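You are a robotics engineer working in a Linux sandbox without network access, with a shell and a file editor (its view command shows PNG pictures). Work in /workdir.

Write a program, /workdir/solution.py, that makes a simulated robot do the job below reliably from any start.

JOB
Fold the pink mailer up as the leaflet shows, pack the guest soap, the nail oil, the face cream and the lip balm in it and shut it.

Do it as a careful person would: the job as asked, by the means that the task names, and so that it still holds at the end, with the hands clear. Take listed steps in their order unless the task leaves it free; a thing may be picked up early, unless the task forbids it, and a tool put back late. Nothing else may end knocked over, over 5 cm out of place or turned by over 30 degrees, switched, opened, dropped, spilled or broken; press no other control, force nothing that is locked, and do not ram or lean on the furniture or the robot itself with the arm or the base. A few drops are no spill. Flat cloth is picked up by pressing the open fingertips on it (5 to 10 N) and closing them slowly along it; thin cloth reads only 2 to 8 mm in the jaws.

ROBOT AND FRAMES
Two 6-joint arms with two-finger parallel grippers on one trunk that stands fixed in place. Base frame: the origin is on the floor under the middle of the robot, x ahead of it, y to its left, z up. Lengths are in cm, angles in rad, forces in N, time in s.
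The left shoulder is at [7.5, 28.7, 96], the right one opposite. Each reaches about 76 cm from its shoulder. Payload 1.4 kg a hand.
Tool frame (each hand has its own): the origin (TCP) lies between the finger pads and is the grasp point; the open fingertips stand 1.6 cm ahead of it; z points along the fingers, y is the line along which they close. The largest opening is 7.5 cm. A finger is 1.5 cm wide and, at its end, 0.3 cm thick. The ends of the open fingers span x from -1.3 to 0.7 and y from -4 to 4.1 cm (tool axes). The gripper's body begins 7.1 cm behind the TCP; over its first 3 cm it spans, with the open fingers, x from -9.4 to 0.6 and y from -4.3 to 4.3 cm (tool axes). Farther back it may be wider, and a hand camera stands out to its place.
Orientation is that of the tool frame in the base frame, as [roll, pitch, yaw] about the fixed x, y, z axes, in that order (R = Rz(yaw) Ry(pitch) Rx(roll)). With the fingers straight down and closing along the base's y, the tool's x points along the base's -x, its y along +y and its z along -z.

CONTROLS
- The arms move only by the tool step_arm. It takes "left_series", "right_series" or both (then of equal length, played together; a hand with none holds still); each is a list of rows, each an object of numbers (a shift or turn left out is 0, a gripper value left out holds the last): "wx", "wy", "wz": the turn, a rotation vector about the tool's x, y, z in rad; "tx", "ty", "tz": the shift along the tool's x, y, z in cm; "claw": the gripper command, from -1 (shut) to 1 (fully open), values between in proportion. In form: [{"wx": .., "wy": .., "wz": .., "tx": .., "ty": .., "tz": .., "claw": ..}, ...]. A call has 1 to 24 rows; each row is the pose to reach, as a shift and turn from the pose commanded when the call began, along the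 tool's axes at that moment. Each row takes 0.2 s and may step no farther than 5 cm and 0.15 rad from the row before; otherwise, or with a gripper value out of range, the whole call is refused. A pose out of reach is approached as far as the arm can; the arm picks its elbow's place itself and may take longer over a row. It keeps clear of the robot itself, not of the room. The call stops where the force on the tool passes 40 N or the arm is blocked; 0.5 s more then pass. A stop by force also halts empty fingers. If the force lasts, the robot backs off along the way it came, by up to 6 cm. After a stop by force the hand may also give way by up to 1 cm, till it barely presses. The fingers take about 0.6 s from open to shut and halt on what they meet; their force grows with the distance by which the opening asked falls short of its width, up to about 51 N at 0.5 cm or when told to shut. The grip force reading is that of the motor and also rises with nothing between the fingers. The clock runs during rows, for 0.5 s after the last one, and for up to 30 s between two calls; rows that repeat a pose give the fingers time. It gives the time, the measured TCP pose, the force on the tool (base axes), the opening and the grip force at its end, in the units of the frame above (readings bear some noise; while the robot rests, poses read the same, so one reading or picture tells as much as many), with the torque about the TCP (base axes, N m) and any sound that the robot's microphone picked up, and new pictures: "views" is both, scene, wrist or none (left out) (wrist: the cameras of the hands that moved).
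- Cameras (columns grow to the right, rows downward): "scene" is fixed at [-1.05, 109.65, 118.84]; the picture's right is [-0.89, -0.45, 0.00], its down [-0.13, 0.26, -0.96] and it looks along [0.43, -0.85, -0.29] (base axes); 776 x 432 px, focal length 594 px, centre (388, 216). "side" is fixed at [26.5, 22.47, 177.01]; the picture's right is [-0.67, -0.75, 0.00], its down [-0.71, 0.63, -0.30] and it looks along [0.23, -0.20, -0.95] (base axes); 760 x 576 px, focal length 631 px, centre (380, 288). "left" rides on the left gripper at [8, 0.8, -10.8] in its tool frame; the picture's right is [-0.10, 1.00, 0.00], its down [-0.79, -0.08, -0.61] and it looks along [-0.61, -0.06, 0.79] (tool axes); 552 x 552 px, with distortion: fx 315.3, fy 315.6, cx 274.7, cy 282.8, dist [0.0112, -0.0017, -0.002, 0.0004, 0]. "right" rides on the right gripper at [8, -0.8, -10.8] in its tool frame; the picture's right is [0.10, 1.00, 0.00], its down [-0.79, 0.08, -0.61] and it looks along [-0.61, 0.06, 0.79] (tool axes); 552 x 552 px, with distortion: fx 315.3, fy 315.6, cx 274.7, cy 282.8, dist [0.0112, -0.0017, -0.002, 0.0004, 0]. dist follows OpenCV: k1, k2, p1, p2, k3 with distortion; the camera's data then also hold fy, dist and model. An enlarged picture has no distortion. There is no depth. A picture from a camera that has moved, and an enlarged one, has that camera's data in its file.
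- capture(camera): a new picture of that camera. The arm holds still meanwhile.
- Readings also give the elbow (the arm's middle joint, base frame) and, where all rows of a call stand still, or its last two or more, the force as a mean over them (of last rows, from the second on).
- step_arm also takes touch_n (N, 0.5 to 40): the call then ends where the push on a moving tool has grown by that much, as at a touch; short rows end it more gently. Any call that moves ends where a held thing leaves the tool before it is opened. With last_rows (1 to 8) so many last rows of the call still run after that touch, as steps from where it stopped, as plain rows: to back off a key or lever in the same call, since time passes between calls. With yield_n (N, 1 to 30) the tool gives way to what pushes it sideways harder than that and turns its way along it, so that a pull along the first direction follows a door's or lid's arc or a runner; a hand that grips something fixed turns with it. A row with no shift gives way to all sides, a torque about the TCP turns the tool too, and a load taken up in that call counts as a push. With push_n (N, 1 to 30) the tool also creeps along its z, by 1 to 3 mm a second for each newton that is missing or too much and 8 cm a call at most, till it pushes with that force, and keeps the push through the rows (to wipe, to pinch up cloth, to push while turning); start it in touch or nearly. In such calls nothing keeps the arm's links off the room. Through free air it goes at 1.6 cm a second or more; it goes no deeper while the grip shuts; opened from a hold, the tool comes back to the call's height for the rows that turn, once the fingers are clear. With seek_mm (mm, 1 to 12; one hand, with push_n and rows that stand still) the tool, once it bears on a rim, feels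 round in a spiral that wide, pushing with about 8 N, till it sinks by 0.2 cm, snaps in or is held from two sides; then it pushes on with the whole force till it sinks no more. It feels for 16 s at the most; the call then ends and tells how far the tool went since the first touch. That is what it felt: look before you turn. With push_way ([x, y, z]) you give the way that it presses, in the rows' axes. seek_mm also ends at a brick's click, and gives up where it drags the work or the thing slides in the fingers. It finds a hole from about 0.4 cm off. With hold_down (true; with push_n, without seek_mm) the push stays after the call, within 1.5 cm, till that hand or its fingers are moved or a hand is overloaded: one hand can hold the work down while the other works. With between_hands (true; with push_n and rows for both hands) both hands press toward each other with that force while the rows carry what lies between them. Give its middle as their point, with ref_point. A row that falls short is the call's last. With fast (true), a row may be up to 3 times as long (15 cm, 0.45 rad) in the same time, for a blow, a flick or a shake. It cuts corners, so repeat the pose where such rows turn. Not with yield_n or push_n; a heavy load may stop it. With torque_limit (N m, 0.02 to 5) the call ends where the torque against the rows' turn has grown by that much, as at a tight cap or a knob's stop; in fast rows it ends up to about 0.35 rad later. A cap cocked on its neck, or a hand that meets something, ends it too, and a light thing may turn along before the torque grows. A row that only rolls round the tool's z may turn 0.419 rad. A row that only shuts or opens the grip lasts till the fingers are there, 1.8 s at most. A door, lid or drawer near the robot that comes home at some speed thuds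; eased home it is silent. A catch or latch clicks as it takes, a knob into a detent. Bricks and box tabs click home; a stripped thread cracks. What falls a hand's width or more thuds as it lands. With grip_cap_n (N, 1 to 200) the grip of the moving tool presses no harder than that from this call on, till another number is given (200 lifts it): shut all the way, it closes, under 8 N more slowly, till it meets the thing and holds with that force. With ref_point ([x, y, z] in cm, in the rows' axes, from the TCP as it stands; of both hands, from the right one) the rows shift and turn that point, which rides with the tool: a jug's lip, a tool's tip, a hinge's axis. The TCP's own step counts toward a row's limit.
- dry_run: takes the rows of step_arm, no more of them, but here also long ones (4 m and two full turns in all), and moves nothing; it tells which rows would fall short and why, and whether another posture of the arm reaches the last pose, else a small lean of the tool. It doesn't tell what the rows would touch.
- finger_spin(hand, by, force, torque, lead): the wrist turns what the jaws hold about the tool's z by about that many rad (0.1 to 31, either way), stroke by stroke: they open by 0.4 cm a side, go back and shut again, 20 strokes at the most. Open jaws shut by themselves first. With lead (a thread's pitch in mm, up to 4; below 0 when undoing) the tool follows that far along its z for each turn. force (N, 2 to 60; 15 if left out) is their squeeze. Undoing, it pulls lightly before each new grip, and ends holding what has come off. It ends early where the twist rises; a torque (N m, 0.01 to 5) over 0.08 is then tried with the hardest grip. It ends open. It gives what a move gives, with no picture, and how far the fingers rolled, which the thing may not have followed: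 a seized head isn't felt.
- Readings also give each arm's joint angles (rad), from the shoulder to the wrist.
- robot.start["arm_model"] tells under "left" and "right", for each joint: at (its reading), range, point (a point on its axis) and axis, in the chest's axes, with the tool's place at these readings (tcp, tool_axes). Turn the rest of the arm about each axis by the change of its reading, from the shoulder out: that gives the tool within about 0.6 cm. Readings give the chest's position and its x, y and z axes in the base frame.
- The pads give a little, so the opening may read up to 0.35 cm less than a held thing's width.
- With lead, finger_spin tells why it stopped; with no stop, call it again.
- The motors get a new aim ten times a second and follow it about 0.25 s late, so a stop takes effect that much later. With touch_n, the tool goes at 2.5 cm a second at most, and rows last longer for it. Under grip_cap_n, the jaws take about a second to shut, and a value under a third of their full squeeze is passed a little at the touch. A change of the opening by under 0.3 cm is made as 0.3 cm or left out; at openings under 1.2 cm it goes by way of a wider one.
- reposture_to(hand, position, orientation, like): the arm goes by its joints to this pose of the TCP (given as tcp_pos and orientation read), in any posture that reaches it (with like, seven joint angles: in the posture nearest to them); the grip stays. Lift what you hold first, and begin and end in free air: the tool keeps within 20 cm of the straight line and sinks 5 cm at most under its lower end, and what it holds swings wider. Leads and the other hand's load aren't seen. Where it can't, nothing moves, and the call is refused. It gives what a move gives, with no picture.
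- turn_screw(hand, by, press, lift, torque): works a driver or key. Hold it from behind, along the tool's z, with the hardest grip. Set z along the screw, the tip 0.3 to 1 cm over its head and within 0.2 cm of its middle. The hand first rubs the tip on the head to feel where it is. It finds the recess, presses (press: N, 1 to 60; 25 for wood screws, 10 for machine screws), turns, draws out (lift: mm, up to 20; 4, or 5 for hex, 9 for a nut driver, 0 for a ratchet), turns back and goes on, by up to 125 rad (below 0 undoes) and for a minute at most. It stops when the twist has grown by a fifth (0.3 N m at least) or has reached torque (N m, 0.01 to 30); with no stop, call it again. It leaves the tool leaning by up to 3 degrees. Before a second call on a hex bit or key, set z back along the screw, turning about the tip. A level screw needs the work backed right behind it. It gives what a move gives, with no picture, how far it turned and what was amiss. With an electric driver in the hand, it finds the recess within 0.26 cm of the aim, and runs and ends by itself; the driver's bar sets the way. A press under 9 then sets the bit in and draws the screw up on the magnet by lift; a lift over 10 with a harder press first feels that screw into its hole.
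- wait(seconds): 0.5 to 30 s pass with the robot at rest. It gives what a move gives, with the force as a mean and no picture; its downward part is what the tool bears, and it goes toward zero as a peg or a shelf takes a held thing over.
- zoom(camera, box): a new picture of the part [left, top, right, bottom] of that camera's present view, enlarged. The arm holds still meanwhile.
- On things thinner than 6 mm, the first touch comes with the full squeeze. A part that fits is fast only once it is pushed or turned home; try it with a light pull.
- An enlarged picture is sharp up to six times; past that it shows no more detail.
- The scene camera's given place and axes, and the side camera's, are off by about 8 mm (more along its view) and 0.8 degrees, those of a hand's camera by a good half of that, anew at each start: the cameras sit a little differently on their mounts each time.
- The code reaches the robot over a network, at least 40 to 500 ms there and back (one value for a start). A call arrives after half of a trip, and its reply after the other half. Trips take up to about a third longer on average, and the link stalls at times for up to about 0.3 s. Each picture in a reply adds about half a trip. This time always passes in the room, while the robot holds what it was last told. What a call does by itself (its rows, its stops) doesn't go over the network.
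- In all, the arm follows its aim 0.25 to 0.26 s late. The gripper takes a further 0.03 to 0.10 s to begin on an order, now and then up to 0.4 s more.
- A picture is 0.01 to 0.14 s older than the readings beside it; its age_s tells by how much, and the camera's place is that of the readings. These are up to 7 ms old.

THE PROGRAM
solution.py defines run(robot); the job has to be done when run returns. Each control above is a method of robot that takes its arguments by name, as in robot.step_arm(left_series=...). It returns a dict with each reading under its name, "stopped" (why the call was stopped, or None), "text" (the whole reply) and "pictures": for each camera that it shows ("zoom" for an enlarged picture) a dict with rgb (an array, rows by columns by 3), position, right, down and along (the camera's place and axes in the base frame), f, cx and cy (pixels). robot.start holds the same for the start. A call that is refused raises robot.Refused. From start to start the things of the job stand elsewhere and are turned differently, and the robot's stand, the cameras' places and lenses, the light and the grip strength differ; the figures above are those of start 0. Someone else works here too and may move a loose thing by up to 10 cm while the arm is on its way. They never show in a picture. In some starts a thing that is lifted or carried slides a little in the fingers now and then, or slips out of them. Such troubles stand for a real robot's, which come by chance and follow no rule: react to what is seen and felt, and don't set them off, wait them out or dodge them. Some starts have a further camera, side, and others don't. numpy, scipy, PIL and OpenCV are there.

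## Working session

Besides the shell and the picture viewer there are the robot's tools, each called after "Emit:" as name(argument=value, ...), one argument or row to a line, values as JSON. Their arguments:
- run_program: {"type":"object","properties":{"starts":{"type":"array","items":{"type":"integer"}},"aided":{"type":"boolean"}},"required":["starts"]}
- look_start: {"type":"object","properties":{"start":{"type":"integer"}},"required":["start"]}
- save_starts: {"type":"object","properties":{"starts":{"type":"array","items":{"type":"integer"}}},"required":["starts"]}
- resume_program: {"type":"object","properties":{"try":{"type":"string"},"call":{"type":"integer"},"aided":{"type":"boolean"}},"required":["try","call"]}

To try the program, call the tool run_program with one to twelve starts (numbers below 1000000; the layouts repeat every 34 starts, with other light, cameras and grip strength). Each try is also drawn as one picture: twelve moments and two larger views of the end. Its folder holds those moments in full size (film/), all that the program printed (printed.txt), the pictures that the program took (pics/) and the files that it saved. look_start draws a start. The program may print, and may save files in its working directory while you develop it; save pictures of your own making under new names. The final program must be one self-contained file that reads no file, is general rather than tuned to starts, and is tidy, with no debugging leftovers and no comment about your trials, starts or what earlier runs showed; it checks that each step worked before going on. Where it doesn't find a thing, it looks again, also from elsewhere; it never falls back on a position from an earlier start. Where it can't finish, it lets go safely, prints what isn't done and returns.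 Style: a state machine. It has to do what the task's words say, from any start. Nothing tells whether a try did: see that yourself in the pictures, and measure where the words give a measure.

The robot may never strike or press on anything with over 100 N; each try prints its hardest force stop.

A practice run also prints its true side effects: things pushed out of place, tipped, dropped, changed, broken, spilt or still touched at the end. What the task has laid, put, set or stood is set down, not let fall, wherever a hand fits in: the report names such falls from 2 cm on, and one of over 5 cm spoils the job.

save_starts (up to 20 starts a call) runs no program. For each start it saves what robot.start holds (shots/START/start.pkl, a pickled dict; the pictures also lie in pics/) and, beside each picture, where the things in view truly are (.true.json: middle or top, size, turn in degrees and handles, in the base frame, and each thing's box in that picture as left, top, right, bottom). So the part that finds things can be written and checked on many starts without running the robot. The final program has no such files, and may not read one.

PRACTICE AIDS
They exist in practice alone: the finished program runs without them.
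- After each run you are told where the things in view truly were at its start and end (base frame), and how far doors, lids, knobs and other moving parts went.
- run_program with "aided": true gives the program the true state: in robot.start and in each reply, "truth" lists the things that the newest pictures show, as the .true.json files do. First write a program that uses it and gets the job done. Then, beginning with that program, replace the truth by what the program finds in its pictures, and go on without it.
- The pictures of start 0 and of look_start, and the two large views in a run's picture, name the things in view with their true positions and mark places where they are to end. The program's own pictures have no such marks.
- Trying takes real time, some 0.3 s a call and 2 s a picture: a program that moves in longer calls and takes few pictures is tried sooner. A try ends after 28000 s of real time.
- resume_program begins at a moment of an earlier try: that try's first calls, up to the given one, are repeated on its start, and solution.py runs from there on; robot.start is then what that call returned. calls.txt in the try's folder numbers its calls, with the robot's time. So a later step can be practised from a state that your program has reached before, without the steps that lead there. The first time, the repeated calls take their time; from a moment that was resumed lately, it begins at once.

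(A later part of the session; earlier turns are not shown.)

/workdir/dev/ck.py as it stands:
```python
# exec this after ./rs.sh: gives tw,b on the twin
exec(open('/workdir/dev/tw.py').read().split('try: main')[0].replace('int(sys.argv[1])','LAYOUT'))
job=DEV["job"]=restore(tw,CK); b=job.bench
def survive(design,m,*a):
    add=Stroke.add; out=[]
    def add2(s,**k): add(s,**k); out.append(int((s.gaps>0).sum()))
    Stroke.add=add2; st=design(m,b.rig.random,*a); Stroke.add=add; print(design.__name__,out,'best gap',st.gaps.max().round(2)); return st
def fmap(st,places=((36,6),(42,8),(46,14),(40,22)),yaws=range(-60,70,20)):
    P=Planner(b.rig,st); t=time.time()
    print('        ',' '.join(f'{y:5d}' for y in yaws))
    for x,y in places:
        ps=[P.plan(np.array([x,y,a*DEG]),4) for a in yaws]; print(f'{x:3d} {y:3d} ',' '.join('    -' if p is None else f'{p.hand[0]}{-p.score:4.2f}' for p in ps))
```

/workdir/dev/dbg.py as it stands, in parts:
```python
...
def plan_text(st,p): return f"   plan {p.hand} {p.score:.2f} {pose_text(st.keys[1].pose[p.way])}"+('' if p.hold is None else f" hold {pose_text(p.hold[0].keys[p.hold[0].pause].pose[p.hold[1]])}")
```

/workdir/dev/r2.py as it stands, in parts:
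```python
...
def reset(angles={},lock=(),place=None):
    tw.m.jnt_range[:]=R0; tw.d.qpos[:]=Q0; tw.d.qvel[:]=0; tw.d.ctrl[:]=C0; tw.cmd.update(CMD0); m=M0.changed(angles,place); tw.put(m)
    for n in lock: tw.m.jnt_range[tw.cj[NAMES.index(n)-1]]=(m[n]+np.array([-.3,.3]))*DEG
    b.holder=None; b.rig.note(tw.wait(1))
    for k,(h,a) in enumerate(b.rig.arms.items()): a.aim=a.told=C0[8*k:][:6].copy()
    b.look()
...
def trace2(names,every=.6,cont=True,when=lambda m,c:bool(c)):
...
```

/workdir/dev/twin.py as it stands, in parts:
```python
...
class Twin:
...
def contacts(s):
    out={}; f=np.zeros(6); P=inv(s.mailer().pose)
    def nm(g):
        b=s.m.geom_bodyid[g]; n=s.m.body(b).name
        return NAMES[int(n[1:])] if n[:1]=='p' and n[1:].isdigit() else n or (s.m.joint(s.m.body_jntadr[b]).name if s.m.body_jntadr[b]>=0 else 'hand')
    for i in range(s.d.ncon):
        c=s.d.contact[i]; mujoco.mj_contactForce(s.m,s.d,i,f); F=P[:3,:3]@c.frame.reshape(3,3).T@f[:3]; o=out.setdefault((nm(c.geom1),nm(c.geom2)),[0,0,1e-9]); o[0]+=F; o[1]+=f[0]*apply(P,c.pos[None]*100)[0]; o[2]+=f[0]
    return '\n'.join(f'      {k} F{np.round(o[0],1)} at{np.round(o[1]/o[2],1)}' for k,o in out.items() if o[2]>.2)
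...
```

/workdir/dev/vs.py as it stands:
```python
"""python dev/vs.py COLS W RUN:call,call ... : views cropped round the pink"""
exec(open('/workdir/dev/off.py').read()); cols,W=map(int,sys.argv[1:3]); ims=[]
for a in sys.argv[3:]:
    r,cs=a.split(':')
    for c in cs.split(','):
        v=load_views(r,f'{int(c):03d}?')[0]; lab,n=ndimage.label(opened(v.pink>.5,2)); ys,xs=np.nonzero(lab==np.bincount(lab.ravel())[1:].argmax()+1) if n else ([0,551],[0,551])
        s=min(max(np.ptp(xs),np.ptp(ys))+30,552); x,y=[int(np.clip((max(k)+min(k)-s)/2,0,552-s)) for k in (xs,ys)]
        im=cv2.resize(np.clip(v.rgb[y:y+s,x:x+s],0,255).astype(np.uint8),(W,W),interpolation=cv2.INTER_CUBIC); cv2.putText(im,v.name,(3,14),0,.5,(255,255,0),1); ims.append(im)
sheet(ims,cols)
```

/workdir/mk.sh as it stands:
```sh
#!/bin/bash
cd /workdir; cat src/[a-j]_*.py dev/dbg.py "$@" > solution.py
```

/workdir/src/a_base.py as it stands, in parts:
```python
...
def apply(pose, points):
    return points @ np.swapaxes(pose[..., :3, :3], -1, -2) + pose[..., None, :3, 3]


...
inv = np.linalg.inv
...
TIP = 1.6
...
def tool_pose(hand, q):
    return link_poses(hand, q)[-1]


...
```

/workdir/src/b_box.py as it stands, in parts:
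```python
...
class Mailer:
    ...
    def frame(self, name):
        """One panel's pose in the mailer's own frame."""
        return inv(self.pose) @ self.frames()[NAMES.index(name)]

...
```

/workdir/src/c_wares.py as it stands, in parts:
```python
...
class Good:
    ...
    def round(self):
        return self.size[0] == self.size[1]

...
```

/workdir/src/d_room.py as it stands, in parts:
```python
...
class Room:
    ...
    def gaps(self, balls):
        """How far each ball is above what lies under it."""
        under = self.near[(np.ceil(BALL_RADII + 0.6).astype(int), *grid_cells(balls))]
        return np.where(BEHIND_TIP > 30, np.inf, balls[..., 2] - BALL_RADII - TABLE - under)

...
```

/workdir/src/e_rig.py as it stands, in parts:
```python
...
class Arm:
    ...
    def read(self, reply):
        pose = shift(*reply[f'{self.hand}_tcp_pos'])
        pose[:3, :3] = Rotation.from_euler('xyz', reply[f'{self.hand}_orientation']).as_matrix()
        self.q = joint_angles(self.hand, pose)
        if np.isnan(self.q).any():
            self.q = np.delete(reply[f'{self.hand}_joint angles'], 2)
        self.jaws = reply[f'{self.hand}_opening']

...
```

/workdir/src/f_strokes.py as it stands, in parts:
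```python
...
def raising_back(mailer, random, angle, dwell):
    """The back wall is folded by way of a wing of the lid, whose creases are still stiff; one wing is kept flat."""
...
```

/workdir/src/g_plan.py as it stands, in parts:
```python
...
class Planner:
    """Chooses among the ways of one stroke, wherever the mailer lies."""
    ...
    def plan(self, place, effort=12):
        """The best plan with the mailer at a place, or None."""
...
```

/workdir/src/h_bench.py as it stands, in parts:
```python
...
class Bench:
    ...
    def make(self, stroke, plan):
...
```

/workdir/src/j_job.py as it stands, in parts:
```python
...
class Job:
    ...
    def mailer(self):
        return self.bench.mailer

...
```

```bash
cd /workdir && cat src/i_pack.py; cat src/d_room.py
```

```text
# ---------------------------------------------------------------- packing

GENTLY, FIRMLY = 8.0, 200.0  # N in a grip
RELEASE = 1.0  # how far the fingers open to let go


@dataclasses.dataclass
class Grips:
    """Ways to take a good: the tool's poses in its frame, the widths in the jaws, and their merits for each hand."""
    poses: np.ndarray
    widths: np.ndarray
    merits: dict


def goods_gaps(goods, balls, radii):
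    return np.min([(good.distance(balls) - radii).min(-1) for good in goods] + [np.full(balls.shape[:-2], 9.0)], 0)


def putting_in(mailer, random, good, grips, packed):
    """The cartons are set down across the middle of the box, the jars at its ends. Each way has its spot and its grip."""
    chosen = random.choice(np.flatnonzero(np.isfinite(np.max(list(grips.merits.values()), 0))), 40000)
    either, turned = random.choice([-1, 1], (2, len(chosen)))
    if good.round:
        u, v = random.uniform(-0.7, 1.3, len(chosen)), either * random.uniform(5.0, 5.5, len(chosen))
        yaws = random.normal(90 * turned, 12) * DEG - np.arctan2(grips.poses[chosen, 0, 1], -grips.poses[chosen, 1, 1])
    else:
        u, v = either * random.uniform(1.2, 2.6, len(chosen)) + 0.2, random.uniform(-0.15, 0.15, len(chosen))
        yaws = random.normal(90 * turned, 3) * DEG
    spots = shift(u, v, CARD) @ turn(EZ, yaws)
    rims = apply(spots, good.rim() * [1, 1, 0])
    fits = (rims[..., 0].min(1) > -3.8) & (goods_gaps(packed, rims, 0) > 0.6)
    stroke = Stroke(mailer, random, fits.sum(), held=False, behind=0.0, pace=0.6)
    stroke.spots, stroke.grips = spots[fits], chosen[fits]
    stroke.suits = {hand: merits[stroke.grips] for hand, merits in grips.merits.items()}
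    tilt, widths = stroke.between(0, 14 * DEG), grips.widths[stroke.grips]
    poses = shift(u[fits], v[fits], CARD + 1.7 * tilt) @ turn(EY, -tilt) @ turn(EZ, yaws[fits]) @ grips.poses[stroke.grips]
    stroke.costs += tilt / 2
    for height, spread in ((7.3, 0), (3.5, 0), (0, 0), (0, RELEASE), (3.5, RELEASE), (7.3, RELEASE)):
        stroke.add(pose=shift(-0.2 * max(height - 3.5, 0), 0, height) @ poses, opening=widths + spread)
    stroke.gaps = np.minimum(stroke.gaps, 3 * goods_gaps(packed, hand_balls(poses, widths + RELEASE), HAND_BALLS[:, 3]))
    return stroke


class Packer:
    """Finds the goods and puts them in the box."""

    def __init__(self, bench):
        self.bench, self.rig, self.goods = bench, bench.rig, list_goods()

    def outside(self, good):
        """The other goods that are known to lie outside the box."""
        return [other for other in self.goods if other is not good and other.pose is not None and not other.packed]

    def in_box(self, places):
        return panel_at(apply(inv(self.bench.mailer.pose), places)) == NAMES.index('base')

    def foot(self, places):
        """The height of what a good would stand on at these places."""
        return np.where(self.in_box(places), CARD, np.where(self.rig.room.free[grid_cells(places)], 0.0, BOARD))

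    def haunts(self, good):
        """Where to look for a good: where it was, on the board, in the box, and then ever farther around."""
        room, box = self.rig.room, self.bench.mailer.pose[:3, 3]
        first = room.board if good.pose is None else good.pose[:3, 3]
        others = GRID[24:70:15, 20:115:15][room.depth[24:70:15, 20:115:15] > 0]
        return [first, box, (first + box) / 2, room.board, *others[np.argsort(np.linalg.norm(others - first, axis=1))]]

    def sight(self, good, view, near, radius):
        """Where a view shows a good, and how well; off the table or on tall things, it is something else."""
        pose, match = good.find(view, near, radius, self.foot, self.rig.random)
        return pose, match * (0 <= self.rig.room.heights[grid_cells(pose[:3, 3])] < 8)

    def locate(self, good):
        """Looks until two views agree on where a good lies; other goods that show are noted too."""
        rig, bench = self.rig, self.bench
        for enough, target in itertools.product((0.82, 0.68), self.haunts(good)):
            hand = 'right' if target[1] < 10 else 'left'
            bench.park(OTHER[hand])
            with contextlib.suppress(Trouble):
                rig.face(hand, target, 29, bench.shapes(hand))
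                view = rig.view(hand)
                found = {other: self.sight(other, view, target, 19) for other in self.goods if not other.packed}
                for other, (pose, match) in found.items():
                    if match > enough:
                        other.pose = pose
                pose, match = found[good]
                if match > enough - 0.15:
                    rig.face(hand, pose[:3, 3], 21, bench.shapes(hand))
                    pose, match = self.sight(good, rig.view(hand), pose[:3, 3], 2)
                    if match > enough:
                        good.pose = pose
                        return rig.room.set_heights(rig.room.heights, [good, *self.outside(good)])
        raise Trouble(f'the {good.name} is not to be seen')

    def grips(self, good, count=1200):
        """Grips with the pads on a good's sides, rated for where it lies."""
        random = self.rig.random
        quarter, pitch = random.integers(0, 4, count), random.uniform(-56, 35, count)
        heading = 90 * quarter + good.round * random.uniform(0, 90, count)
        poses = turn(EZ, heading * DEG) @ hand_pose(spot(-0.15 - pitch / 70, 0, 0.45), 0, 0, pitch)
        merits = {}
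        for hand, arm in self.rig.arms.items():
            q = arm.model.joints(shift(z=[0, 5.5]) @ (good.pose @ poses)[:, None])
            balls = np.nan_to_num(arm_balls(arm.model, q, WIDE))
            room = np.minimum(np.where(BEHIND_TIP < 9, balls[..., 2] - BALL_RADII - TABLE + 1, self.rig.room.gaps(balls) + 1).min(-1), body_gap(balls))
            things = goods_gaps([self.bench.mailer, *self.outside(good)], balls, BALL_RADII)
            merits[hand] = worth([(ease(q, 0.6).min(1) - 0.04) / 0.2, room.min(1) / 1.5, (things.min(1) - 0.3) / 1.5])
        return Grips(poses, np.array(good.size)[1 - quarter % 2], merits)

    def take(self, good, hand, grip, width):
        """Takes a good and lifts it, after a last look from just above."""
        rig, arm = self.rig, self.rig.arms[hand]
        self.bench.park(OTHER[hand])
        rig.travel(hand, arm.model.joints(shift(z=5.5) @ good.pose @ grip), WIDE, self.bench.shapes(hand))
        pose, match = self.sight(good, rig.view(hand), good.pose[:3, 3], 2)
        change = as_six(inv(good.pose) @ pose)
        change[5] = 0 if good.round else wrap(2 * change[5]) / 2
        if match < 0.55 or np.linalg.norm(change * [1, 1, 0, 0, 0, 5]) > 1.5:
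            raise Trouble(f'the {good.name} has been moved')
        good.pose = good.pose @ nudge(change)
        self.bench.follow(hand, shift(z=[5, 4, 3, 2.2, 1.4, 0.7, 0.2, 0, 0]) @ good.pose @ grip, WIDE)
        rig.grip(hand, 0.0, GENTLY)
        arm.load = apply(inv(grip), np.r_[good.rim(), good.rim() * [1, 1, 0]])
        self.check_hold(good, hand, width)
        self.bench.follow(hand, shift(z=[0.4, 1, 2, 3, 4, 5, 5.5]) @ good.pose @ grip, 0.0)
        self.check_hold(good, hand, width)

    def check_hold(self, good, hand, width):
        if abs(self.rig.arms[hand].jaws - width + 0.1) > 0.5:
            raise Trouble(f'the {good.name} is not in the {hand} hand')

    def set_down(self, hand, down, up):
        """Lowers what a hand holds along some poses, lets go of it and rises along others; tells whether it was still there."""
        arm = self.rig.arms[hand]
        self.bench.follow(hand, np.r_[down, shift(z=[-0.2, -0.2]) @ down[-1]], 0.0)
        width, arm.load = arm.jaws, None
        self.rig.grip(hand, min(width + RELEASE, WIDE), GENTLY)
        self.bench.follow(hand, up, arm.opening)
        self.rig.grip(hand, min(arm.opening + 0.4, WIDE), FIRMLY)
        return width > 1

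    def put_at(self, good, hand, grip, pose):
        """Sets a good down on the table or the board."""
        heights = np.r_[5.5:0:-0.7, 0]
        self.rig.travel(hand, self.rig.arms[hand].model.joints(shift(z=5.5) @ pose @ grip), 0.0, self.bench.shapes(hand))
        self.set_down(hand, shift(z=heights) @ pose @ grip, shift(z=heights[::-1]) @ pose @ grip)
        good.pose = pose

    @contextlib.contextmanager
    def holding(self, good, hand, grip, width):
        """Takes a good; on any trouble, it is put back if the hand still has it."""
        arm = self.rig.arms[hand]
        try:
            self.take(good, hand, grip, width)
            yield
        except Trouble:
            if arm.load is not None and arm.jaws > 1 and tip_of(arm.pose)[2] > TABLE + 3:
                self.put_at(good, hand, grip, good.pose)
            elif arm.load is not None:
                self.set_down(hand, shift(z=[0.2]) @ arm.pose, shift(z=np.arange(1.0, 7)) @ arm.pose)
            raise

    def relay(self, good, grips):
        """Sets a good down on the bare table where both hands can take it in many ways."""
        room, random = self.rig.room, self.rig.random
        hand = max(SIDE, key=lambda hand: grips.merits[hand].max())
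        best = grips.merits[hand].argmax()
        places = random.uniform([28, -30, -np.pi], [52, 5, np.pi], (3000, 3))
        poses = on_table(places)
        q = self.rig.arms[hand].model.joints(shift(z=[0, 5.5]) @ (poses @ grips.poses[best])[:, None])
        balls = np.nan_to_num(arm_balls(self.rig.arms[hand].model, q, WIDE))
        things = [self.bench.mailer, *self.outside(good)]
        gaps = np.min([room.gaps(balls).min(-1) + 1, body_gap(balls), goods_gaps(things, balls, BALL_RADII)], 0).min(1)
        bare = (room.near[(5, *grid_cells(places))] <= 0) * (room.depth[grid_cells(places)] - 5)
        scores = worth([ease(q).min(1) / 0.3, gaps / 1.5, bare, goods_gaps(things, poses[:, None, :3, 3], 4) / 6]) + grips.merits[hand][best]
        if not np.isfinite(scores.max()):
            raise Trouble(f'the {good.name} is out of reach')
        with self.holding(good, hand, grips.poses[best], grips.widths[best]):
            self.put_at(good, hand, grips.poses[best], poses[np.argmax(scores - np.linalg.norm(places[:, :2] - [44, -12], axis=1) / 40)])

    def pack(self, good):
        """Puts a good in the box, or first brings the two to where that can be done."""
        bench = self.bench
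        self.locate(good)
        if self.in_box(good.pose[None, :3, 3])[0]:
            good.pose, good.packed = inv(bench.mailer.pose) @ good.pose, True
            return
        grips = self.grips(good)
        if not np.isfinite(list(grips.merits.values())).any():
            raise Trouble(f'the {good.name} is out of reach')
        stroke = putting_in(bench.mailer, self.rig.random, good, grips, [other for other in self.goods if other.packed])
        before, plan = bench.mailer, bench.prepare(stroke, -1.3)
        if plan is not None:
            grip = stroke.grips[plan.way]
            down, up = (bench.placed([stroke.leg(plan.way, k) for k in keys])[0] for keys in ((1, 2), (4, 5)))
            with self.holding(good, plan.hand, grips.poses[grip], grips.widths[grip]):
                bench.approach(plan.hand, bench.mailer.pose @ stroke.keys[0].pose[None, plan.way], 0.0)
                bench.confirm(plan.hand)
                self.check_hold(good, plan.hand, grips.widths[grip])
                good.packed = self.set_down(plan.hand, down, up)
            good.pose = stroke.spots[plan.way] if good.packed else bench.mailer.pose @ stroke.spots[plan.way]
            self.rig.room.set_heights(self.rig.room.heights, self.outside(good))
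        elif bench.mailer is before:
            self.relay(good, grips)


# ---------------------------------------------------------------- keeping clear

def _hand_balls():
    """Balls that cover a hand: x, y, z and radius in the tool frame, and the finger (-1, 0, 1) that carries each."""
    finger = ((0.15, 0.15, (0.45, -0.45)), (1.0, 0.25, (0.35, -1.1)), (2.0, 0.35, (0.25, -0.75, -1.75)),
              (3.0, 0.52, (0.1, -1.1, -2.3)), (4.0, 0.75, (-0.15, -1.5, -2.95)), (5.5, 1.1, (-0.5, -2.5, -4.5)),
              (7.0, 1.4, (-0.8, -3.2, -5.6, -8.0)))
    balls = [(x, side * radius, TIP - back, radius, side) for back, radius, xs in finger for x in xs for side in (-1, 1)]
    balls += [(x, y, -8.3, 1.5, 0) for x in (-1, -4.4, -7.8) for y in (-2.9, 0, 2.9)]
    balls += [(-4.4, 0, -12, 3.0, 0), (-4.4, 0, -16.6, 3.3, 0), (8.7, 0, -11.7, 1.7, 0), (5.5, 0, -11.5, 1.0, 0),
              (2.5, 0, -11.5, 1.0, 0)]
    return np.array(balls)


HAND_BALLS = _hand_balls()
WRIST_BALLS = np.array([(6.7, 0, -7.6, 3.7), (6.4, 0, -4.5, 3.2)])
FOREARM_BALLS = np.array([(25, 0, 5.7, 5.2), (20.5, 0, 5.8, 5.2), (15, 0, 5, 5.7), (9, 0, 4.5, 6.8), (2.5, 0, 4.5, 8.4),
                          (-0.5, 0, 0, 6.8)])
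UPPER_BALLS = np.array([(0, 0, 0, 6), (0, 0, 7, 5), (0, 0, 13, 4.5), (0, 0, 19, 4.5)])
BALL_RADII = np.r_[HAND_BALLS[:, 3], WRIST_BALLS[:, 3], FOREARM_BALLS[:, 3], UPPER_BALLS[:, 3]]
BEHIND_TIP = np.r_[TIP - HAND_BALLS[:, 2], [20] * len(WRIST_BALLS), [30] * len(FOREARM_BALLS), [60] * len(UPPER_BALLS)]


def hand_balls(pose, opening):
    return apply(pose, HAND_BALLS[:, :3] + np.asarray(opening, float)[..., None, None] / 2 * HAND_BALLS[:, 4:] * EY)


def arm_balls(model, q, opening):
    """The middles of the balls that cover an arm."""
    links = model.links(q)
    return np.concatenate([hand_balls(links[5], opening), apply(links[3], WRIST_BALLS[:, :3]),
                           apply(links[2], FOREARM_BALLS[:, :3]), apply(links[1], UPPER_BALLS[:, :3])], -2)


def _outer_balls():
    """Enough of the balls to tell how near two arms are."""
    middles, chosen = hand_balls(np.eye(4), WIDE), []
    for k in np.argsort(-HAND_BALLS[:, 3], kind='stable'):
        if all(np.linalg.norm(middles[k] - middles[j]) + HAND_BALLS[k, 3] - HAND_BALLS[j, 3] > 2.5 for j in chosen):
            chosen.append(k)
    return np.r_[chosen, 0, 1, len(HAND_BALLS):len(BALL_RADII)]


OUTER_BALLS = _outer_balls()


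def gap_between(balls, others):
    """For each posture of one arm, its smallest gap to the other arm in any of its postures."""
    balls, others, radii = balls[..., OUTER_BALLS, :], others[..., OUTER_BALLS, :].reshape(-1, 3), BALL_RADII[OUTER_BALLS]
    apart = np.unique(np.round(others / 1.5) @ [1e6, 1e3, 1] + np.resize(radii, len(others)) / 10, return_index=True)[1]
    distance = (cdist(balls.reshape(-1, 3), others[apart]) - radii[apart % len(radii)]).min(1)
    return (distance.reshape(balls.shape[:-1]) - radii).min(-1)


def body_gap(balls):
    """For each posture of an arm, its smallest gap to the robot's platform, its mast and its own upper arm."""
    x, y, z = np.moveaxis(balls, -1, 0)
    platform = np.hypot(np.maximum(x - 16.4, 0), np.maximum(z - 90, 0))
    shoulder, upward = balls[..., -4:-3, :], unit(balls[..., -1:, :] - balls[..., -4:-3, :])
    along = np.clip(((balls - shoulder) * upward).sum(-1, keepdims=True), 0, UPPER_ARM)
    upper_arm = np.linalg.norm(balls - shoulder - along * upward, axis=-1) - 5.5
    return (np.minimum(np.hypot(x + 1, y) - 4, np.where(BEHIND_TIP < 30, np.minimum(platform, upper_arm), 99)) - BALL_RADII).min(-1)


def grid_cells(points):
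    cell = np.clip(np.round(np.nan_to_num(points[..., :2]) - GRID[0, 0, :2]), 0, np.array(GRID.shape[:2]) - 1).astype(int)
    return cell[..., 0], cell[..., 1]


class Room:
    """What stands on and around the table, as heights over its grid."""

    def __init__(self):
        self.free = np.zeros(GRID.shape[:2], bool)
        self.set_heights(np.where(GRID[..., 0] > 64, 30.0, 3.5))

    def set_heights(self, heights, goods=()):
        self.heights = heights
        heights = np.max([heights] + [np.where(good.beside(GRID) < 0.5, 3.0, -5) for good in goods], 0)
        self.near = np.array([cv2.dilate(heights.astype(np.float32), disc(radius)) for radius in range(11)])

    def gaps(self, balls):
        """How far each ball is above what lies under it."""
        under = self.near[(np.ceil(BALL_RADII + 0.6).astype(int), *grid_cells(balls))]
        return np.where(BEHIND_TIP > 30, np.inf, balls[..., 2] - BALL_RADII - TABLE - under)

    def conflicts(self, mailer, places, margin=2, overhang=4.0):
        """For each place, how many points of the mailer would meet something there or lack the table's support."""
        points = apply(on_table(places) @ inv(mailer.pose), mailer.points()[::5])
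        base = apply(on_table(places), OUTLINES[0])
        meets = points[..., 2] < TABLE + 1.2 * self.near[(margin, *grid_cells(points))] - 1
        meets |= (points[..., 0] < 17) & (points[..., 2] > 81)
        return meets.sum(-1) + 20 * (self.depth[grid_cells(base)] < -overhang).sum(-1)

    def survey(self, views, mailer):
        """Maps the bare table, its front edge and the board from views of the flat blank and its surroundings."""
        blank = panel_at(apply(inv(mailer.pose), GRID)) != 255
        beside = grown(blank, 2) & ~blank
        table, wood = np.zeros((2, *blank.shape))
        for view in views:
            red, blue, light = tints(view.rgb)
            even = ndimage.gaussian_gradient_magnitude(np.log(light), 1.2) < 0.018
            patches, count = ndimage.label(opened((np.abs(red) < 0.09) & (np.abs(blue) < 0.11) & even & ~view.hidden, 2))
            pixels = view.project(GRID)[0]
            patches = ndimage.map_coordinates(patches, [pixels[..., 1], pixels[..., 0]], order=0)
            table += (patches > 0) & (np.bincount(patches[beside], minlength=count + 1) > 8)[patches]
            wood += view.from_above(view.wood)
        rows = np.flatnonzero((table > 0).any(0))
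        ys, nearest = GRID[0, rows, 1], GRID[(table[:, rows] > 0).argmax(0), 0, 0]
        slopes, starts = np.meshgrid(np.arange(-0.35, 0.35, 0.005), np.arange(12, 45, 0.25))
        behind = nearest - starts[..., None] - slopes[..., None] * ys
        best = ((np.abs(behind) < 0.7).sum(-1) - (behind < -1).sum(-1)).argmax()
        self.depth = GRID[..., 0] - starts.flat[best] - slopes.flat[best] * GRID[..., 1] + 1.0
        self.free = ~grown(~grown((table > 0) | blank, 2), 2) & (self.depth > 0)
        self.free |= grown(self.free, 4) & (self.depth >= 0) & (self.depth < 5) & ~grown(opened((wood > 0.5) & (self.depth > 3), 2), 2)
        low = self.free | (self.depth < 28) | grown(ndimage.binary_fill_holes(grown(opened(wood > 0.5, 1), 1)), 3)
        board = ndimage.gaussian_filter(1.0 * ((wood > 0.5) & (self.depth > 2) & ~self.free), 5)
        self.board = GRID.reshape(-1, 3)[np.argmax(board * ndimage.uniform_filter(1.0 * self.free, 45)**2)]
        heights = np.minimum(3.5 + 2 * ndimage.distance_transform_edt(~low), 30)
        self.set_heights(np.where(self.depth < 0, -5, np.where(self.free, 0, heights)))
```

```bash
cd /workdir && ls runs/055_start12/ | grep -v -e view -e ck -e look; ls runs/055_start12/film; ls runs/055_start12/view1[01]*; sed -n 98,118p runs/055_start12/calls.txt | cut -c1-200; grep -n "confirm 11[0-9]\|confirm 9[0-9]" runs/055_start12/log.txt; python dev/vs.py 4 400 055_start12:94,95,109,110
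```

```text
calls.txt
film
film.png
log.txt
pics
printed.txt
solution.py
00_0s.png
01_43s.png
02_74s.png
03_123s.png
04_177s.png
05_246s.png
06_358s.png
07_450s.png
08_629s.png
09_862s.png
10_958s.png
11_1084s.png
runs/055_start12/view109l.pkl
runs/055_start12/view110r.pkl
runs/055_start12/view112l.pkl
98 266.8 s step_arm
99 271.0 s step_arm
100 274.1 s step_arm
101 275.9 s step_arm
102 277.8 s step_arm
103 279.8 s step_arm
104 281.3 s step_arm
105 284.3 s step_arm
106 286.9 s step_arm
107 290.0 s step_arm
108 293.6 s step_arm
109 294.1 s capture
110 294.5 s capture
111 301.4 s step_arm
112 301.7 s capture
113 304.9 s step_arm
114 308.5 s step_arm
115 311.9 s step_arm
116 315.3 s step_arm
117 317.9 s step_arm
118 322.4 s step_arm
31:     confirm 97 l (-0.14 -0.01 -0.0) agree 1207>1203 sh0.94 true (0.05 0.00 0.2)
44:     confirm 112 l (0.11 -0.03 -0.1) agree 1199>1213 sh0.95 true (-0.05 0.01 0.2)
```

View /workdir/runs/055_start12/film.png

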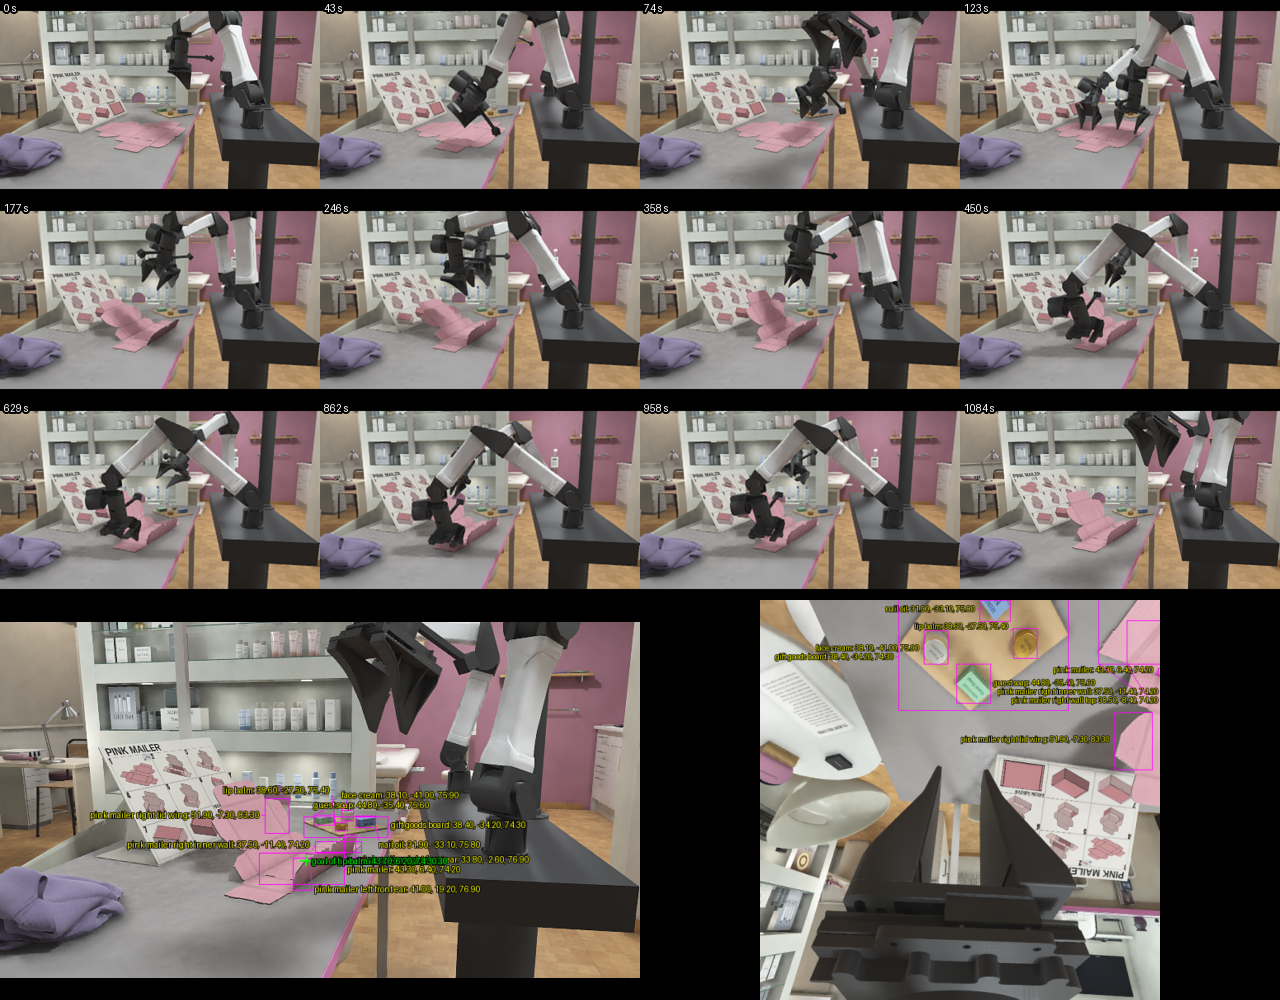

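View /workdir/pics/sheet.png

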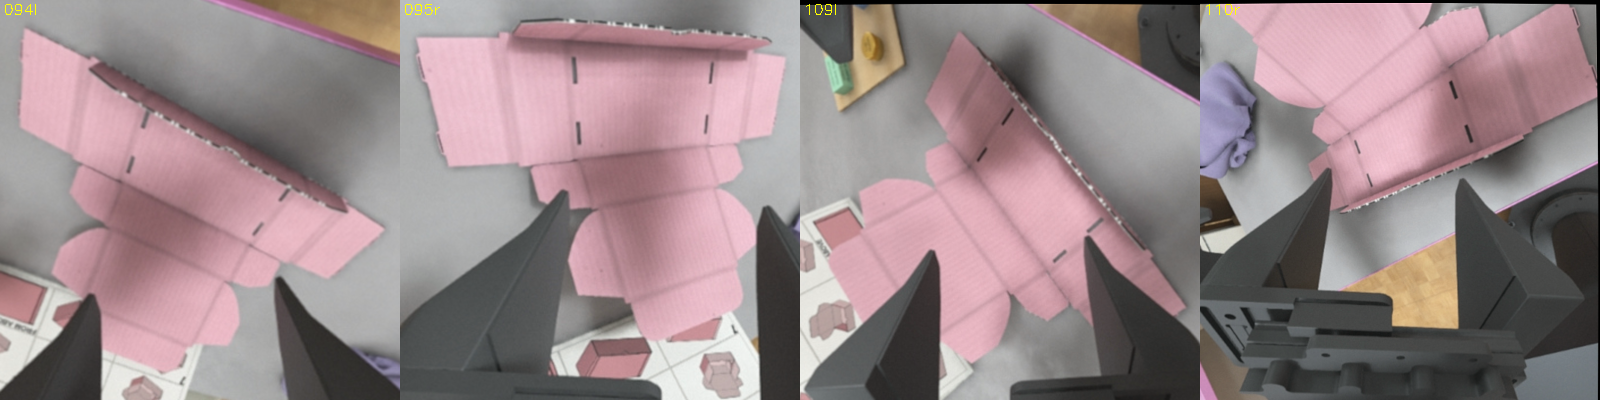

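```bash
cd /workdir && cat rs.sh; cat dev/r2.py; cat dev/tw.py
```

```text
#!/bin/bash
# ./rs.sh "RUN:CALL RUN:CALL" file...   builds a solution.py that resumes from one of these checkpoints
cd /workdir; L=$1; shift; ./mk.sh dev/x.py "$@"; echo "CK=[" >> solution.py
for k in $L; do echo "r'''$(cat runs/${k%:*}/ck$(printf %03d ${k#*:}).txt)'''," >> solution.py; done; echo "]" >> solution.py
# roll bench on the twin; exec after ./rs.sh 054_start4:265
LAYOUT=4; exec(open('/workdir/dev/ck.py').read()); log=lambda *a:0
Bench.confirm=lambda *a:0
def _look(b): b.let_go(); b.mailer=b.seen=tw.mailer().changed()
Bench.look=_look
M0=b.mailer; R0=tw.m.jnt_range.copy(); Q0=tw.d.qpos.copy(); C0=tw.d.ctrl.copy(); CMD0=dict(tw.cmd)
def reset(angles={},lock=(),place=None):
    tw.m.jnt_range[:]=R0; tw.d.qpos[:]=Q0; tw.d.qvel[:]=0; tw.d.ctrl[:]=C0; tw.cmd.update(CMD0); m=M0.changed(angles,place); tw.put(m)
    for n in lock: tw.m.jnt_range[tw.cj[NAMES.index(n)-1]]=(m[n]+np.array([-.3,.3]))*DEG
    b.holder=None; b.rig.note(tw.wait(1))
    for k,(h,a) in enumerate(b.rig.arms.items()): a.aim=a.told=C0[8*k:][:6].copy()
    b.look()
def trace(side,every=.4,cont=False,when=lambda m:True):
    tick=Twin.tick; nxt=[0]
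    def t(s):
        tick(s)
        if s.d.time>=nxt[0]:
            nxt[0]=s.d.time+every; m=s.mailer()
            if not when(m): return
            q=s.d.qpos[s.qa[side]:][:8]; tip=apply(inv(m.pose),tip_of(tool_pose(side,q[:6]))[None])[0]*[1,SIDE[side],1]; j=q[6:].sum()*100
            print(f'{s.d.time:.1f}',*(f'{m[n]:.0f}' for n in ['front','back']+[f'{side} {p}' for p in FLAP]),'tip',np.round(tip-[0,j/2,0],1),f'jaw {j:.1f}',*([re.sub(r"[ ']+",' ',l).replace(side,'') for l in s.contacts().split('\n') if side in l and 'world' not in l] if cont else []))
    Twin.tick=t; return lambda: setattr(Twin,'tick',tick)
def do(design,*a,**k):
    st=design(b.mailer,b.rig.random,*a,**k); P=Planner(b.rig,st); p=P.plan(b.mailer.place)
    if p is None:
        p=P.other_places(2)[0]; a_=tw.m.joint('box').qposadr[0]; pl=p.place; tw.d.qpos[a_:a_+7]=[pl[0]/100,pl[1]/100,.7415,np.cos(pl[2]/2),0,0,np.sin(pl[2]/2)]; b.rig.wait(.5); b.look(); print('   moved to',pp(pl))
    try: b.make(st,p)
    except Trouble as t: print('   T',t); b.back_off()
    b.let_go(); b.rig.wait(1); b.look(); tw.say(f'{design.__name__} {a} {p.hand[0]}{p.score:.2f}')
def trace2(names,every=.6,cont=True,when=lambda m,c:bool(c)):
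    tick=Twin.tick; nxt=[0]
    def t(s):
        tick(s)
        if s.d.time>=nxt[0]:
            nxt[0]=s.d.time+every; m=s.mailer(); c=[re.sub(r"[ ']+",' ',l).replace('( ','(').replace(' )',')').replace(' , ',',') for l in s.contacts().split('\n') if re.search(r'f-?1',l)]
            if when(m,c): print(f'{s.d.time:.1f}',pp(m.place),*(f'{m[n]:.0f}' for n in names),*(c if cont else []))
    Twin.tick=t; return lambda: setattr(Twin,'tick',tick)
# run the current solution.py (a resume program) on the twin: python dev/tw.py LAYOUT
exec(compile(open('/workdir/solution.py').read(),'/workdir/solution.py','exec')); import sys,os,glob; exec(open('/workdir/dev/twin.py').read()); log.echo=True; os.chdir('/tmp')
tw=Twin(int(sys.argv[1])); _r=restore; Spy.twin=1
def restore(robot,txt):
    job=_r(robot,txt); DEV['off']=np.eye(4); b=job.bench
    for k,(h,a) in enumerate(b.rig.arms.items()):
        q=joint_angles(h,a.model.tool(a.aim)) if b.holder!=h else PARKED[h]; a.model.errors[:]=0; tw.d.qpos[tw.qa[h]:][:6]=tw.d.ctrl[8*k:][:6]=a.q=a.aim=a.told=q; tw.cmd[h]=tool_pose(h,q)
    b.holder=None; tw.put(b.mailer); b.rig.note(tw.wait(.5)); return job
try: main(tw)
finally: tw.film and tw.save(4,20)
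```

```bash
cd /workdir && cat dev/ck.py; sed -i 's/^LAYOUT=4; exec/LAYOUT=globals().get("LAYOUT",4); exec/' dev/r2.py; ./rs.sh 055_start12:110; cat > /tmp/a.py <<'E'
LAYOUT=12; exec(open('/workdir/dev/r2.py').read())
reset()
st=raising_back(b.mailer,b.rig.random,143,2); P=Planner(b.rig,st); p=P.plan(b.mailer.place); print(plan_text(st,p),'lean',st.lean[p.way],'pitch',st.pitch[p.way],'gap',st.gaps[p.way],st.edge[p.way])
off=trace2(['back','lid','right wing'],1.0,when=lambda m,c:any('wing' in x or 'lid' in x or 'tuck' in x for x in c))
try: b.make(st,p)
except Trouble as t: print(t)
E
timeout 500 python /tmp/a.py 2>&1 | cut -c1-260 | head -30
```

```text
# exec this after ./rs.sh: gives tw,b on the twin
exec(open('/workdir/dev/tw.py').read().split('try: main')[0].replace('int(sys.argv[1])','LAYOUT'))
job=DEV["job"]=restore(tw,CK); b=job.bench
def survive(design,m,*a):
    add=Stroke.add; out=[]
    def add2(s,**k): add(s,**k); out.append(int((s.gaps>0).sum()))
    Stroke.add=add2; st=design(m,b.rig.random,*a); Stroke.add=add; print(design.__name__,out,'best gap',st.gaps.max().round(2)); return st
def fmap(st,places=((36,6),(42,8),(46,14),(40,22)),yaws=range(-60,70,20)):
    P=Planner(b.rig,st); t=time.time()
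    print('        ',' '.join(f'{y:5d}' for y in yaws))
    for x,y in places:
        ps=[P.plan(np.array([x,y,a*DEG]),4) for a in yaws]; print(f'{x:3d} {y:3d} ',' '.join('    -' if p is None else f'{p.hand[0]}{-p.score:4.2f}' for p in ps))
   plan right -0.41 [17.7,-10.9,8.9] up[-3,-6,8] cam[2,-8,-5] hold [-0.1,18.0,0.5] up[-3,3,9] cam[6,-7,4] lean -22.152263843091212 pitch 35.48538117629376 gap 1.1543882846832276 [ 20.71 -10.86   0.  ]
11.6 (43.77 6.61 -17.8) 45 -0 -0  (leftf1,left inner) F[ 0.2 -0.1 -8.3] at[-3.2 16.4 0.3]  (leftf-1,left inner) F[ 0.1 0. -13.2] at[ 2.2 20.7 0.3]  (rightf1,right wing) F[-2.2 1.5 -1.9] at[ 16.4 -10.7 10.7]
12.6 (43.76 6.61 -17.9) 58 3 -0  (leftf1,left inner) F[ 0.3 0. -8.1] at[-3.2 16.4 0.3]  (leftf-1,left inner) F[ 0.3 0.1 -11.4] at[ 2.2 20.7 0.3]  (rightf1,right wing) F[-2.4 2.4 -3.2] at[ 13.4 -10.7 13.1]
the right hand has lost the card
```

```bash
cd /workdir && cat > /tmp/a.py <<'E'
LAYOUT=12; exec(open('/workdir/dev/r2.py').read())
reset({'back':37})
st=raising_back(b.mailer,b.rig.random,143,2); P=Planner(b.rig,st); p=P.plan(b.mailer.place); print(plan_text(st,p),'lean',st.lean[p.way],'pitch',st.pitch[p.way],'gap',st.gaps[p.way],st.edge[p.way])
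_c=Twin.contacts; Twin.contacts=lambda s:'\n'.join(l for l in _c(s).split('\n') if 'leftf' not in l)
off=trace2(['back','lid','right wing'],.6,when=lambda m,c:any('wing' in x or 'lid' in x or 'tuck' in x for x in c))
try: b.make(st,p)
except Trouble as t: print(t)
E
timeout 500 python /tmp/a.py 2>&1 | cut -c1-200 | head -30; grep -h -A1 "^-- raising_back" runs/05[45]_start*/log.txt | grep plan | awk '{print $2,$3,$4,$5,$6}' | uniq -w 22 | head -5;  for f in runs/05[45]_start*/log.txt; do awk '/^-- /{on=($2=="raising_back")} on&&/plan/{print FILENAME,$2,$3,$4,$5,$6; exit}' $f; done
```

```text
   plan right -0.49 [18.5,-10.9,5.9] up[-1,-6,8] cam[1,-8,-6] hold [-0.1,18.0,0.5] up[-3,3,9] cam[6,-7,4] lean -7.1829717946065035 pitch 35.48538117629376 gap 1.2212291717529298 [ 20.71 -10.86   0.  ]
12.5 (43.75 6.61 -17.9) 31 -1 -1  (rightf-1,right wing) F[-1.1 0.4 -0.4] at[ 18.7 -10.5 8. ]
13.1 (43.72 6.62 -18.0) 37 1 1  (rightf-1,right wing) F[-1.6 0.7 -0.8] at[ 17.3 -11.4 9.3]
13.7 (43.71 6.63 -18.0) 38 2 1  (rightf-1,right wing) F[-1.6 0.3 -0.9] at[ 17. -11.4 9.7]
the right hand has lost the card
left -0.41 [18.5,10.9,6.1] up[-2,-1,10] cam[0,-10,-1]
left -0.29 [18.4,10.6,6.4] up[-1,0,10] cam[0,-10,0]
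left -0.42 [18.3,11.5,6.1] up[-2,0,10] cam[0,-10,0]
right -0.49 [18.5,-10.6,6.7] up[-1,-6,8] cam[1,-8,-6]
right -0.38 [17.1,-11.4,9.4] up[-4,-6,7] cam[3,-8,-5]
runs/054_start0/log.txt left -0.41 [18.5,10.9,6.1] up[-2,-1,10] cam[0,-10,-1]
runs/054_start1/log.txt left -0.22 [18.3,10.6,6.4] up[-1,0,10] cam[0,-10,0]
runs/054_start15/log.txt left -0.29 [18.4,10.6,6.4] up[-1,0,10] cam[0,-10,0]
runs/054_start2/log.txt left -0.30 [18.2,11.0,6.2] up[-1,0,10] cam[0,-10,0]
runs/054_start3/log.txt left -0.42 [18.3,11.5,6.1] up[-2,0,10] cam[0,-10,0]
runs/054_start4/log.txt left -0.23 [18.3,10.5,6.4] up[-1,0,10] cam[0,-10,0]
runs/055_start12/log.txt right -0.49 [18.5,-10.6,6.7] up[-1,-6,8] cam[1,-8,-6]
runs/055_start13/log.txt left -0.30 [17.9,10.6,6.8] up[1,0,10] cam[0,-10,0]
runs/055_start17/log.txt right -0.51 [18.3,-11.2,6.2] up[-1,-7,8] cam[1,-8,-7]
runs/055_start22/log.txt left -0.38 [18.5,10.6,6.2] up[-1,0,10] cam[0,-10,0]
runs/055_start5/log.txt right -0.51 [17.9,-10.7,7.2] up[1,-6,8] cam[0,-8,-6]
runs/055_start6/log.txt left -0.50 [17.3,11.4,7.5] up[3,6,8] cam[-2,8,-5]
runs/055_start8/log.txt left -0.32 [18.3,11.3,5.3] up[0,0,10] cam[0,-10,0]
```

```bash
cd /workdir && grep -n "def " dev/twin.py; cat > /tmp/a.py <<'E'
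LAYOUT=12; exec(open('/workdir/dev/r2.py').read())
reset({'back':37})
st=raising_back(b.mailer,b.rig.random,143,2); P=Planner(b.rig,st); p=P.plan(b.mailer.place); print(plan_text(st,p),'lean',st.lean[p.way],'pitch',st.pitch[p.way],'gap',st.gaps[p.way],st.edge[p.way],b.mailer['back'])
_c=Twin.contacts; Twin.contacts=lambda s:'\n'.join(l for l in _c(s).split('\n') if 'leftf' not in l)
tick=Twin.tick; nxt=[0]
def t(s):
    tick(s)
    if s.d.time>=nxt[0]:
        nxt[0]=s.d.time+.3; m=s.mailer(); q=s.d.qpos[s.qa['right']:][:8]; T=inv(m.pose)@tool_pose('right',q[:6]); j=q[6:].sum()*100
        tips=apply(T,np.array([[0,-j/2,TIP],[0,j/2,TIP]]))
        if tips[0,2]<14: print(f'{s.d.time:.1f} {m["back"]:.0f}',np.round(tips,1).tolist(),np.round(apply(m.frame('lid'),st.edge[None,p.way])[0],1),[re.sub(r"[ ']+",' ',l) for l in s.contacts().split('\n') if 'rightf' in l])
Twin.tick=t
try: b.make(st,p)
except Trouble as t: print(t)
E
timeout 500 python /tmp/a.py 2>&1 | cut -c1-200 | head -30
```

```text
4:def _v(a): return ' '.join(f'{x/100:.5f}' for x in np.ravel(a))
8:def twin_xml(T,edge):
24:    def panel(i):
50:    def __init__(s,n,edge=None):
58:    def put(s,ml):
64:    def mailer(s):
66:    def rep(s):
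72:    def tick(s):
79:    def step_arm(s,**kw):
88:    def reposture_to(s,**k): return s.rep()
89:    def wait(s,seconds):
93:    def render(s,C,W,H,f,cx,cy):
97:    def roll(s,every,eye=(-40,25,25),at=(0,0,5),size=40):
99:    def snap(s):
103:    def save(s,cols=5,most=15):
107:    def capture(s,camera):
110:    def say(s,tag=''):
112:def twin_rig(n):
116:def _truth(s):
119:def _zoom(s,camera,box):
126:def contacts(s):
128:    def nm(g):
   plan right -0.49 [18.5,-10.9,5.9] up[-1,-6,8] cam[1,-8,-6] hold [-0.1,18.0,0.5] up[-3,3,9] cam[6,-7,4] lean -7.1829717946065035 pitch 35.48538117629376 gap 1.2212291717529298 [ 20.71 -10.86   0.  ]
9.1 33 [[11.0, -6.2, 13.8], [6.6, -7.6, 12.2]] [ 18.3 -10.9   8.3] []
9.4 33 [[14.5, -7.4, 12.6], [9.9, -8.3, 11.2]] [ 18.3 -10.9   8.3] []
9.7 33 [[18.1, -9.1, 11.5], [13.3, -9.4, 10.5]] [ 18.3 -10.9   8.3] []
10.0 33 [[21.3, -11.2, 10.5], [16.4, -11.2, 9.9]] [ 18.3 -10.9   8.3] []
10.3 33 [[21.3, -11.2, 10.5], [16.5, -11.2, 9.9]] [ 18.3 -10.9   8.3] []
10.6 33 [[21.3, -11.2, 10.5], [16.4, -11.1, 9.9]] [ 18.3 -10.9   8.3] []
10.9 33 [[21.3, -11.2, 9.8], [16.4, -11.1, 9.2]] [ 18.3 -10.9   8.3] []
11.2 33 [[21.2, -11.3, 8.1], [16.3, -11.3, 7.5]] [ 18.3 -10.9   8.3] []
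11.5 29 [[21.3, -11.2, 7.0], [16.4, -11.2, 6.4]] [ 18.9 -10.9   7.3] [' ( rightf1 , right wing ) F[-0.1 0.1 -0.4] at[ 16.4 -11.6 6.1]']
11.8 26 [[20.6, -11.2, 5.8], [15.7, -11.2, 5.2]] [ 19.3 -10.9   6.5] []
12.1 27 [[19.4, -11.0, 6.3], [14.5, -10.9, 5.7]] [ 19.1 -10.9   6.9] [' ( rightf-1 , right wing ) F[-0.4 0.2 -0.1] at[ 19.3 -10.5 6.7]']
12.4 30 [[19.0, -11.0, 7.1], [14.6, -10.9, 6.5]] [ 18.8 -10.9   7.5] [' ( rightf-1 , right wing ) F[-1. 0.3 -0.4] at[ 19. -10.5 7.5]']
12.7 33 [[18.3, -11.0, 8.3], [14.8, -10.9, 7.7]] [ 18.3 -10.9   8.3] [' ( rightf-1 , right wing ) F[-1.2 0.6 -0.5] at[ 18.3 -10.8 8.4]']
13.0 36 [[17.6, -11.0, 9.2], [14.5, -10.9, 8.7]] [ 17.8 -10.9   9.1] [' ( rightf-1 , right wing ) F[-1.4 0.4 -0.7] at[ 17.6 -11.1 9.1]']
13.3 38 [[17.0, -11.0, 10.0], [14.3, -10.9, 9.6]] [ 17.3 -10.9   9.7] [' ( rightf-1 , right wing ) F[-1.5 0.6 -0.7] at[ 17. -11.4 9.7]']
13.6 38 [[16.9, -11.0, 10.1], [14.3, -10.9, 9.7]] [ 17.3 -10.9   9.7] [' ( rightf-1 , right wing ) F[-1.5 0.5 -1. ] at[ 17. -11.4 9.7]']
13.9 40 [[16.6, -11.0, 10.5], [14.0, -10.9, 10.0]] [ 17.  -10.9  10.1] [' ( rightf-1 , right wing ) F[-2. 0.8 -1.2] at[ 16.7 -11.4 10.1]']
14.2 32 [[13.8, -10.6, 9.8], [11.2, -10.6, 9.5]] [ 18.4 -10.9   8.1] []
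14.5 32 [[12.3, -10.7, 10.4], [9.8, -10.8, 10.1]] [ 18.4 -10.9   8.1] []
14.8 32 [[10.9, -10.7, 10.8], [8.5, -10.7, 10.5]] [ 18.4 -10.9   8.1] []
15.1 32 [[10.9, -10.7, 10.8], [8.4, -10.7, 10.5]] [ 18.4 -10.9   8.1] []
the right hand has lost the card
```

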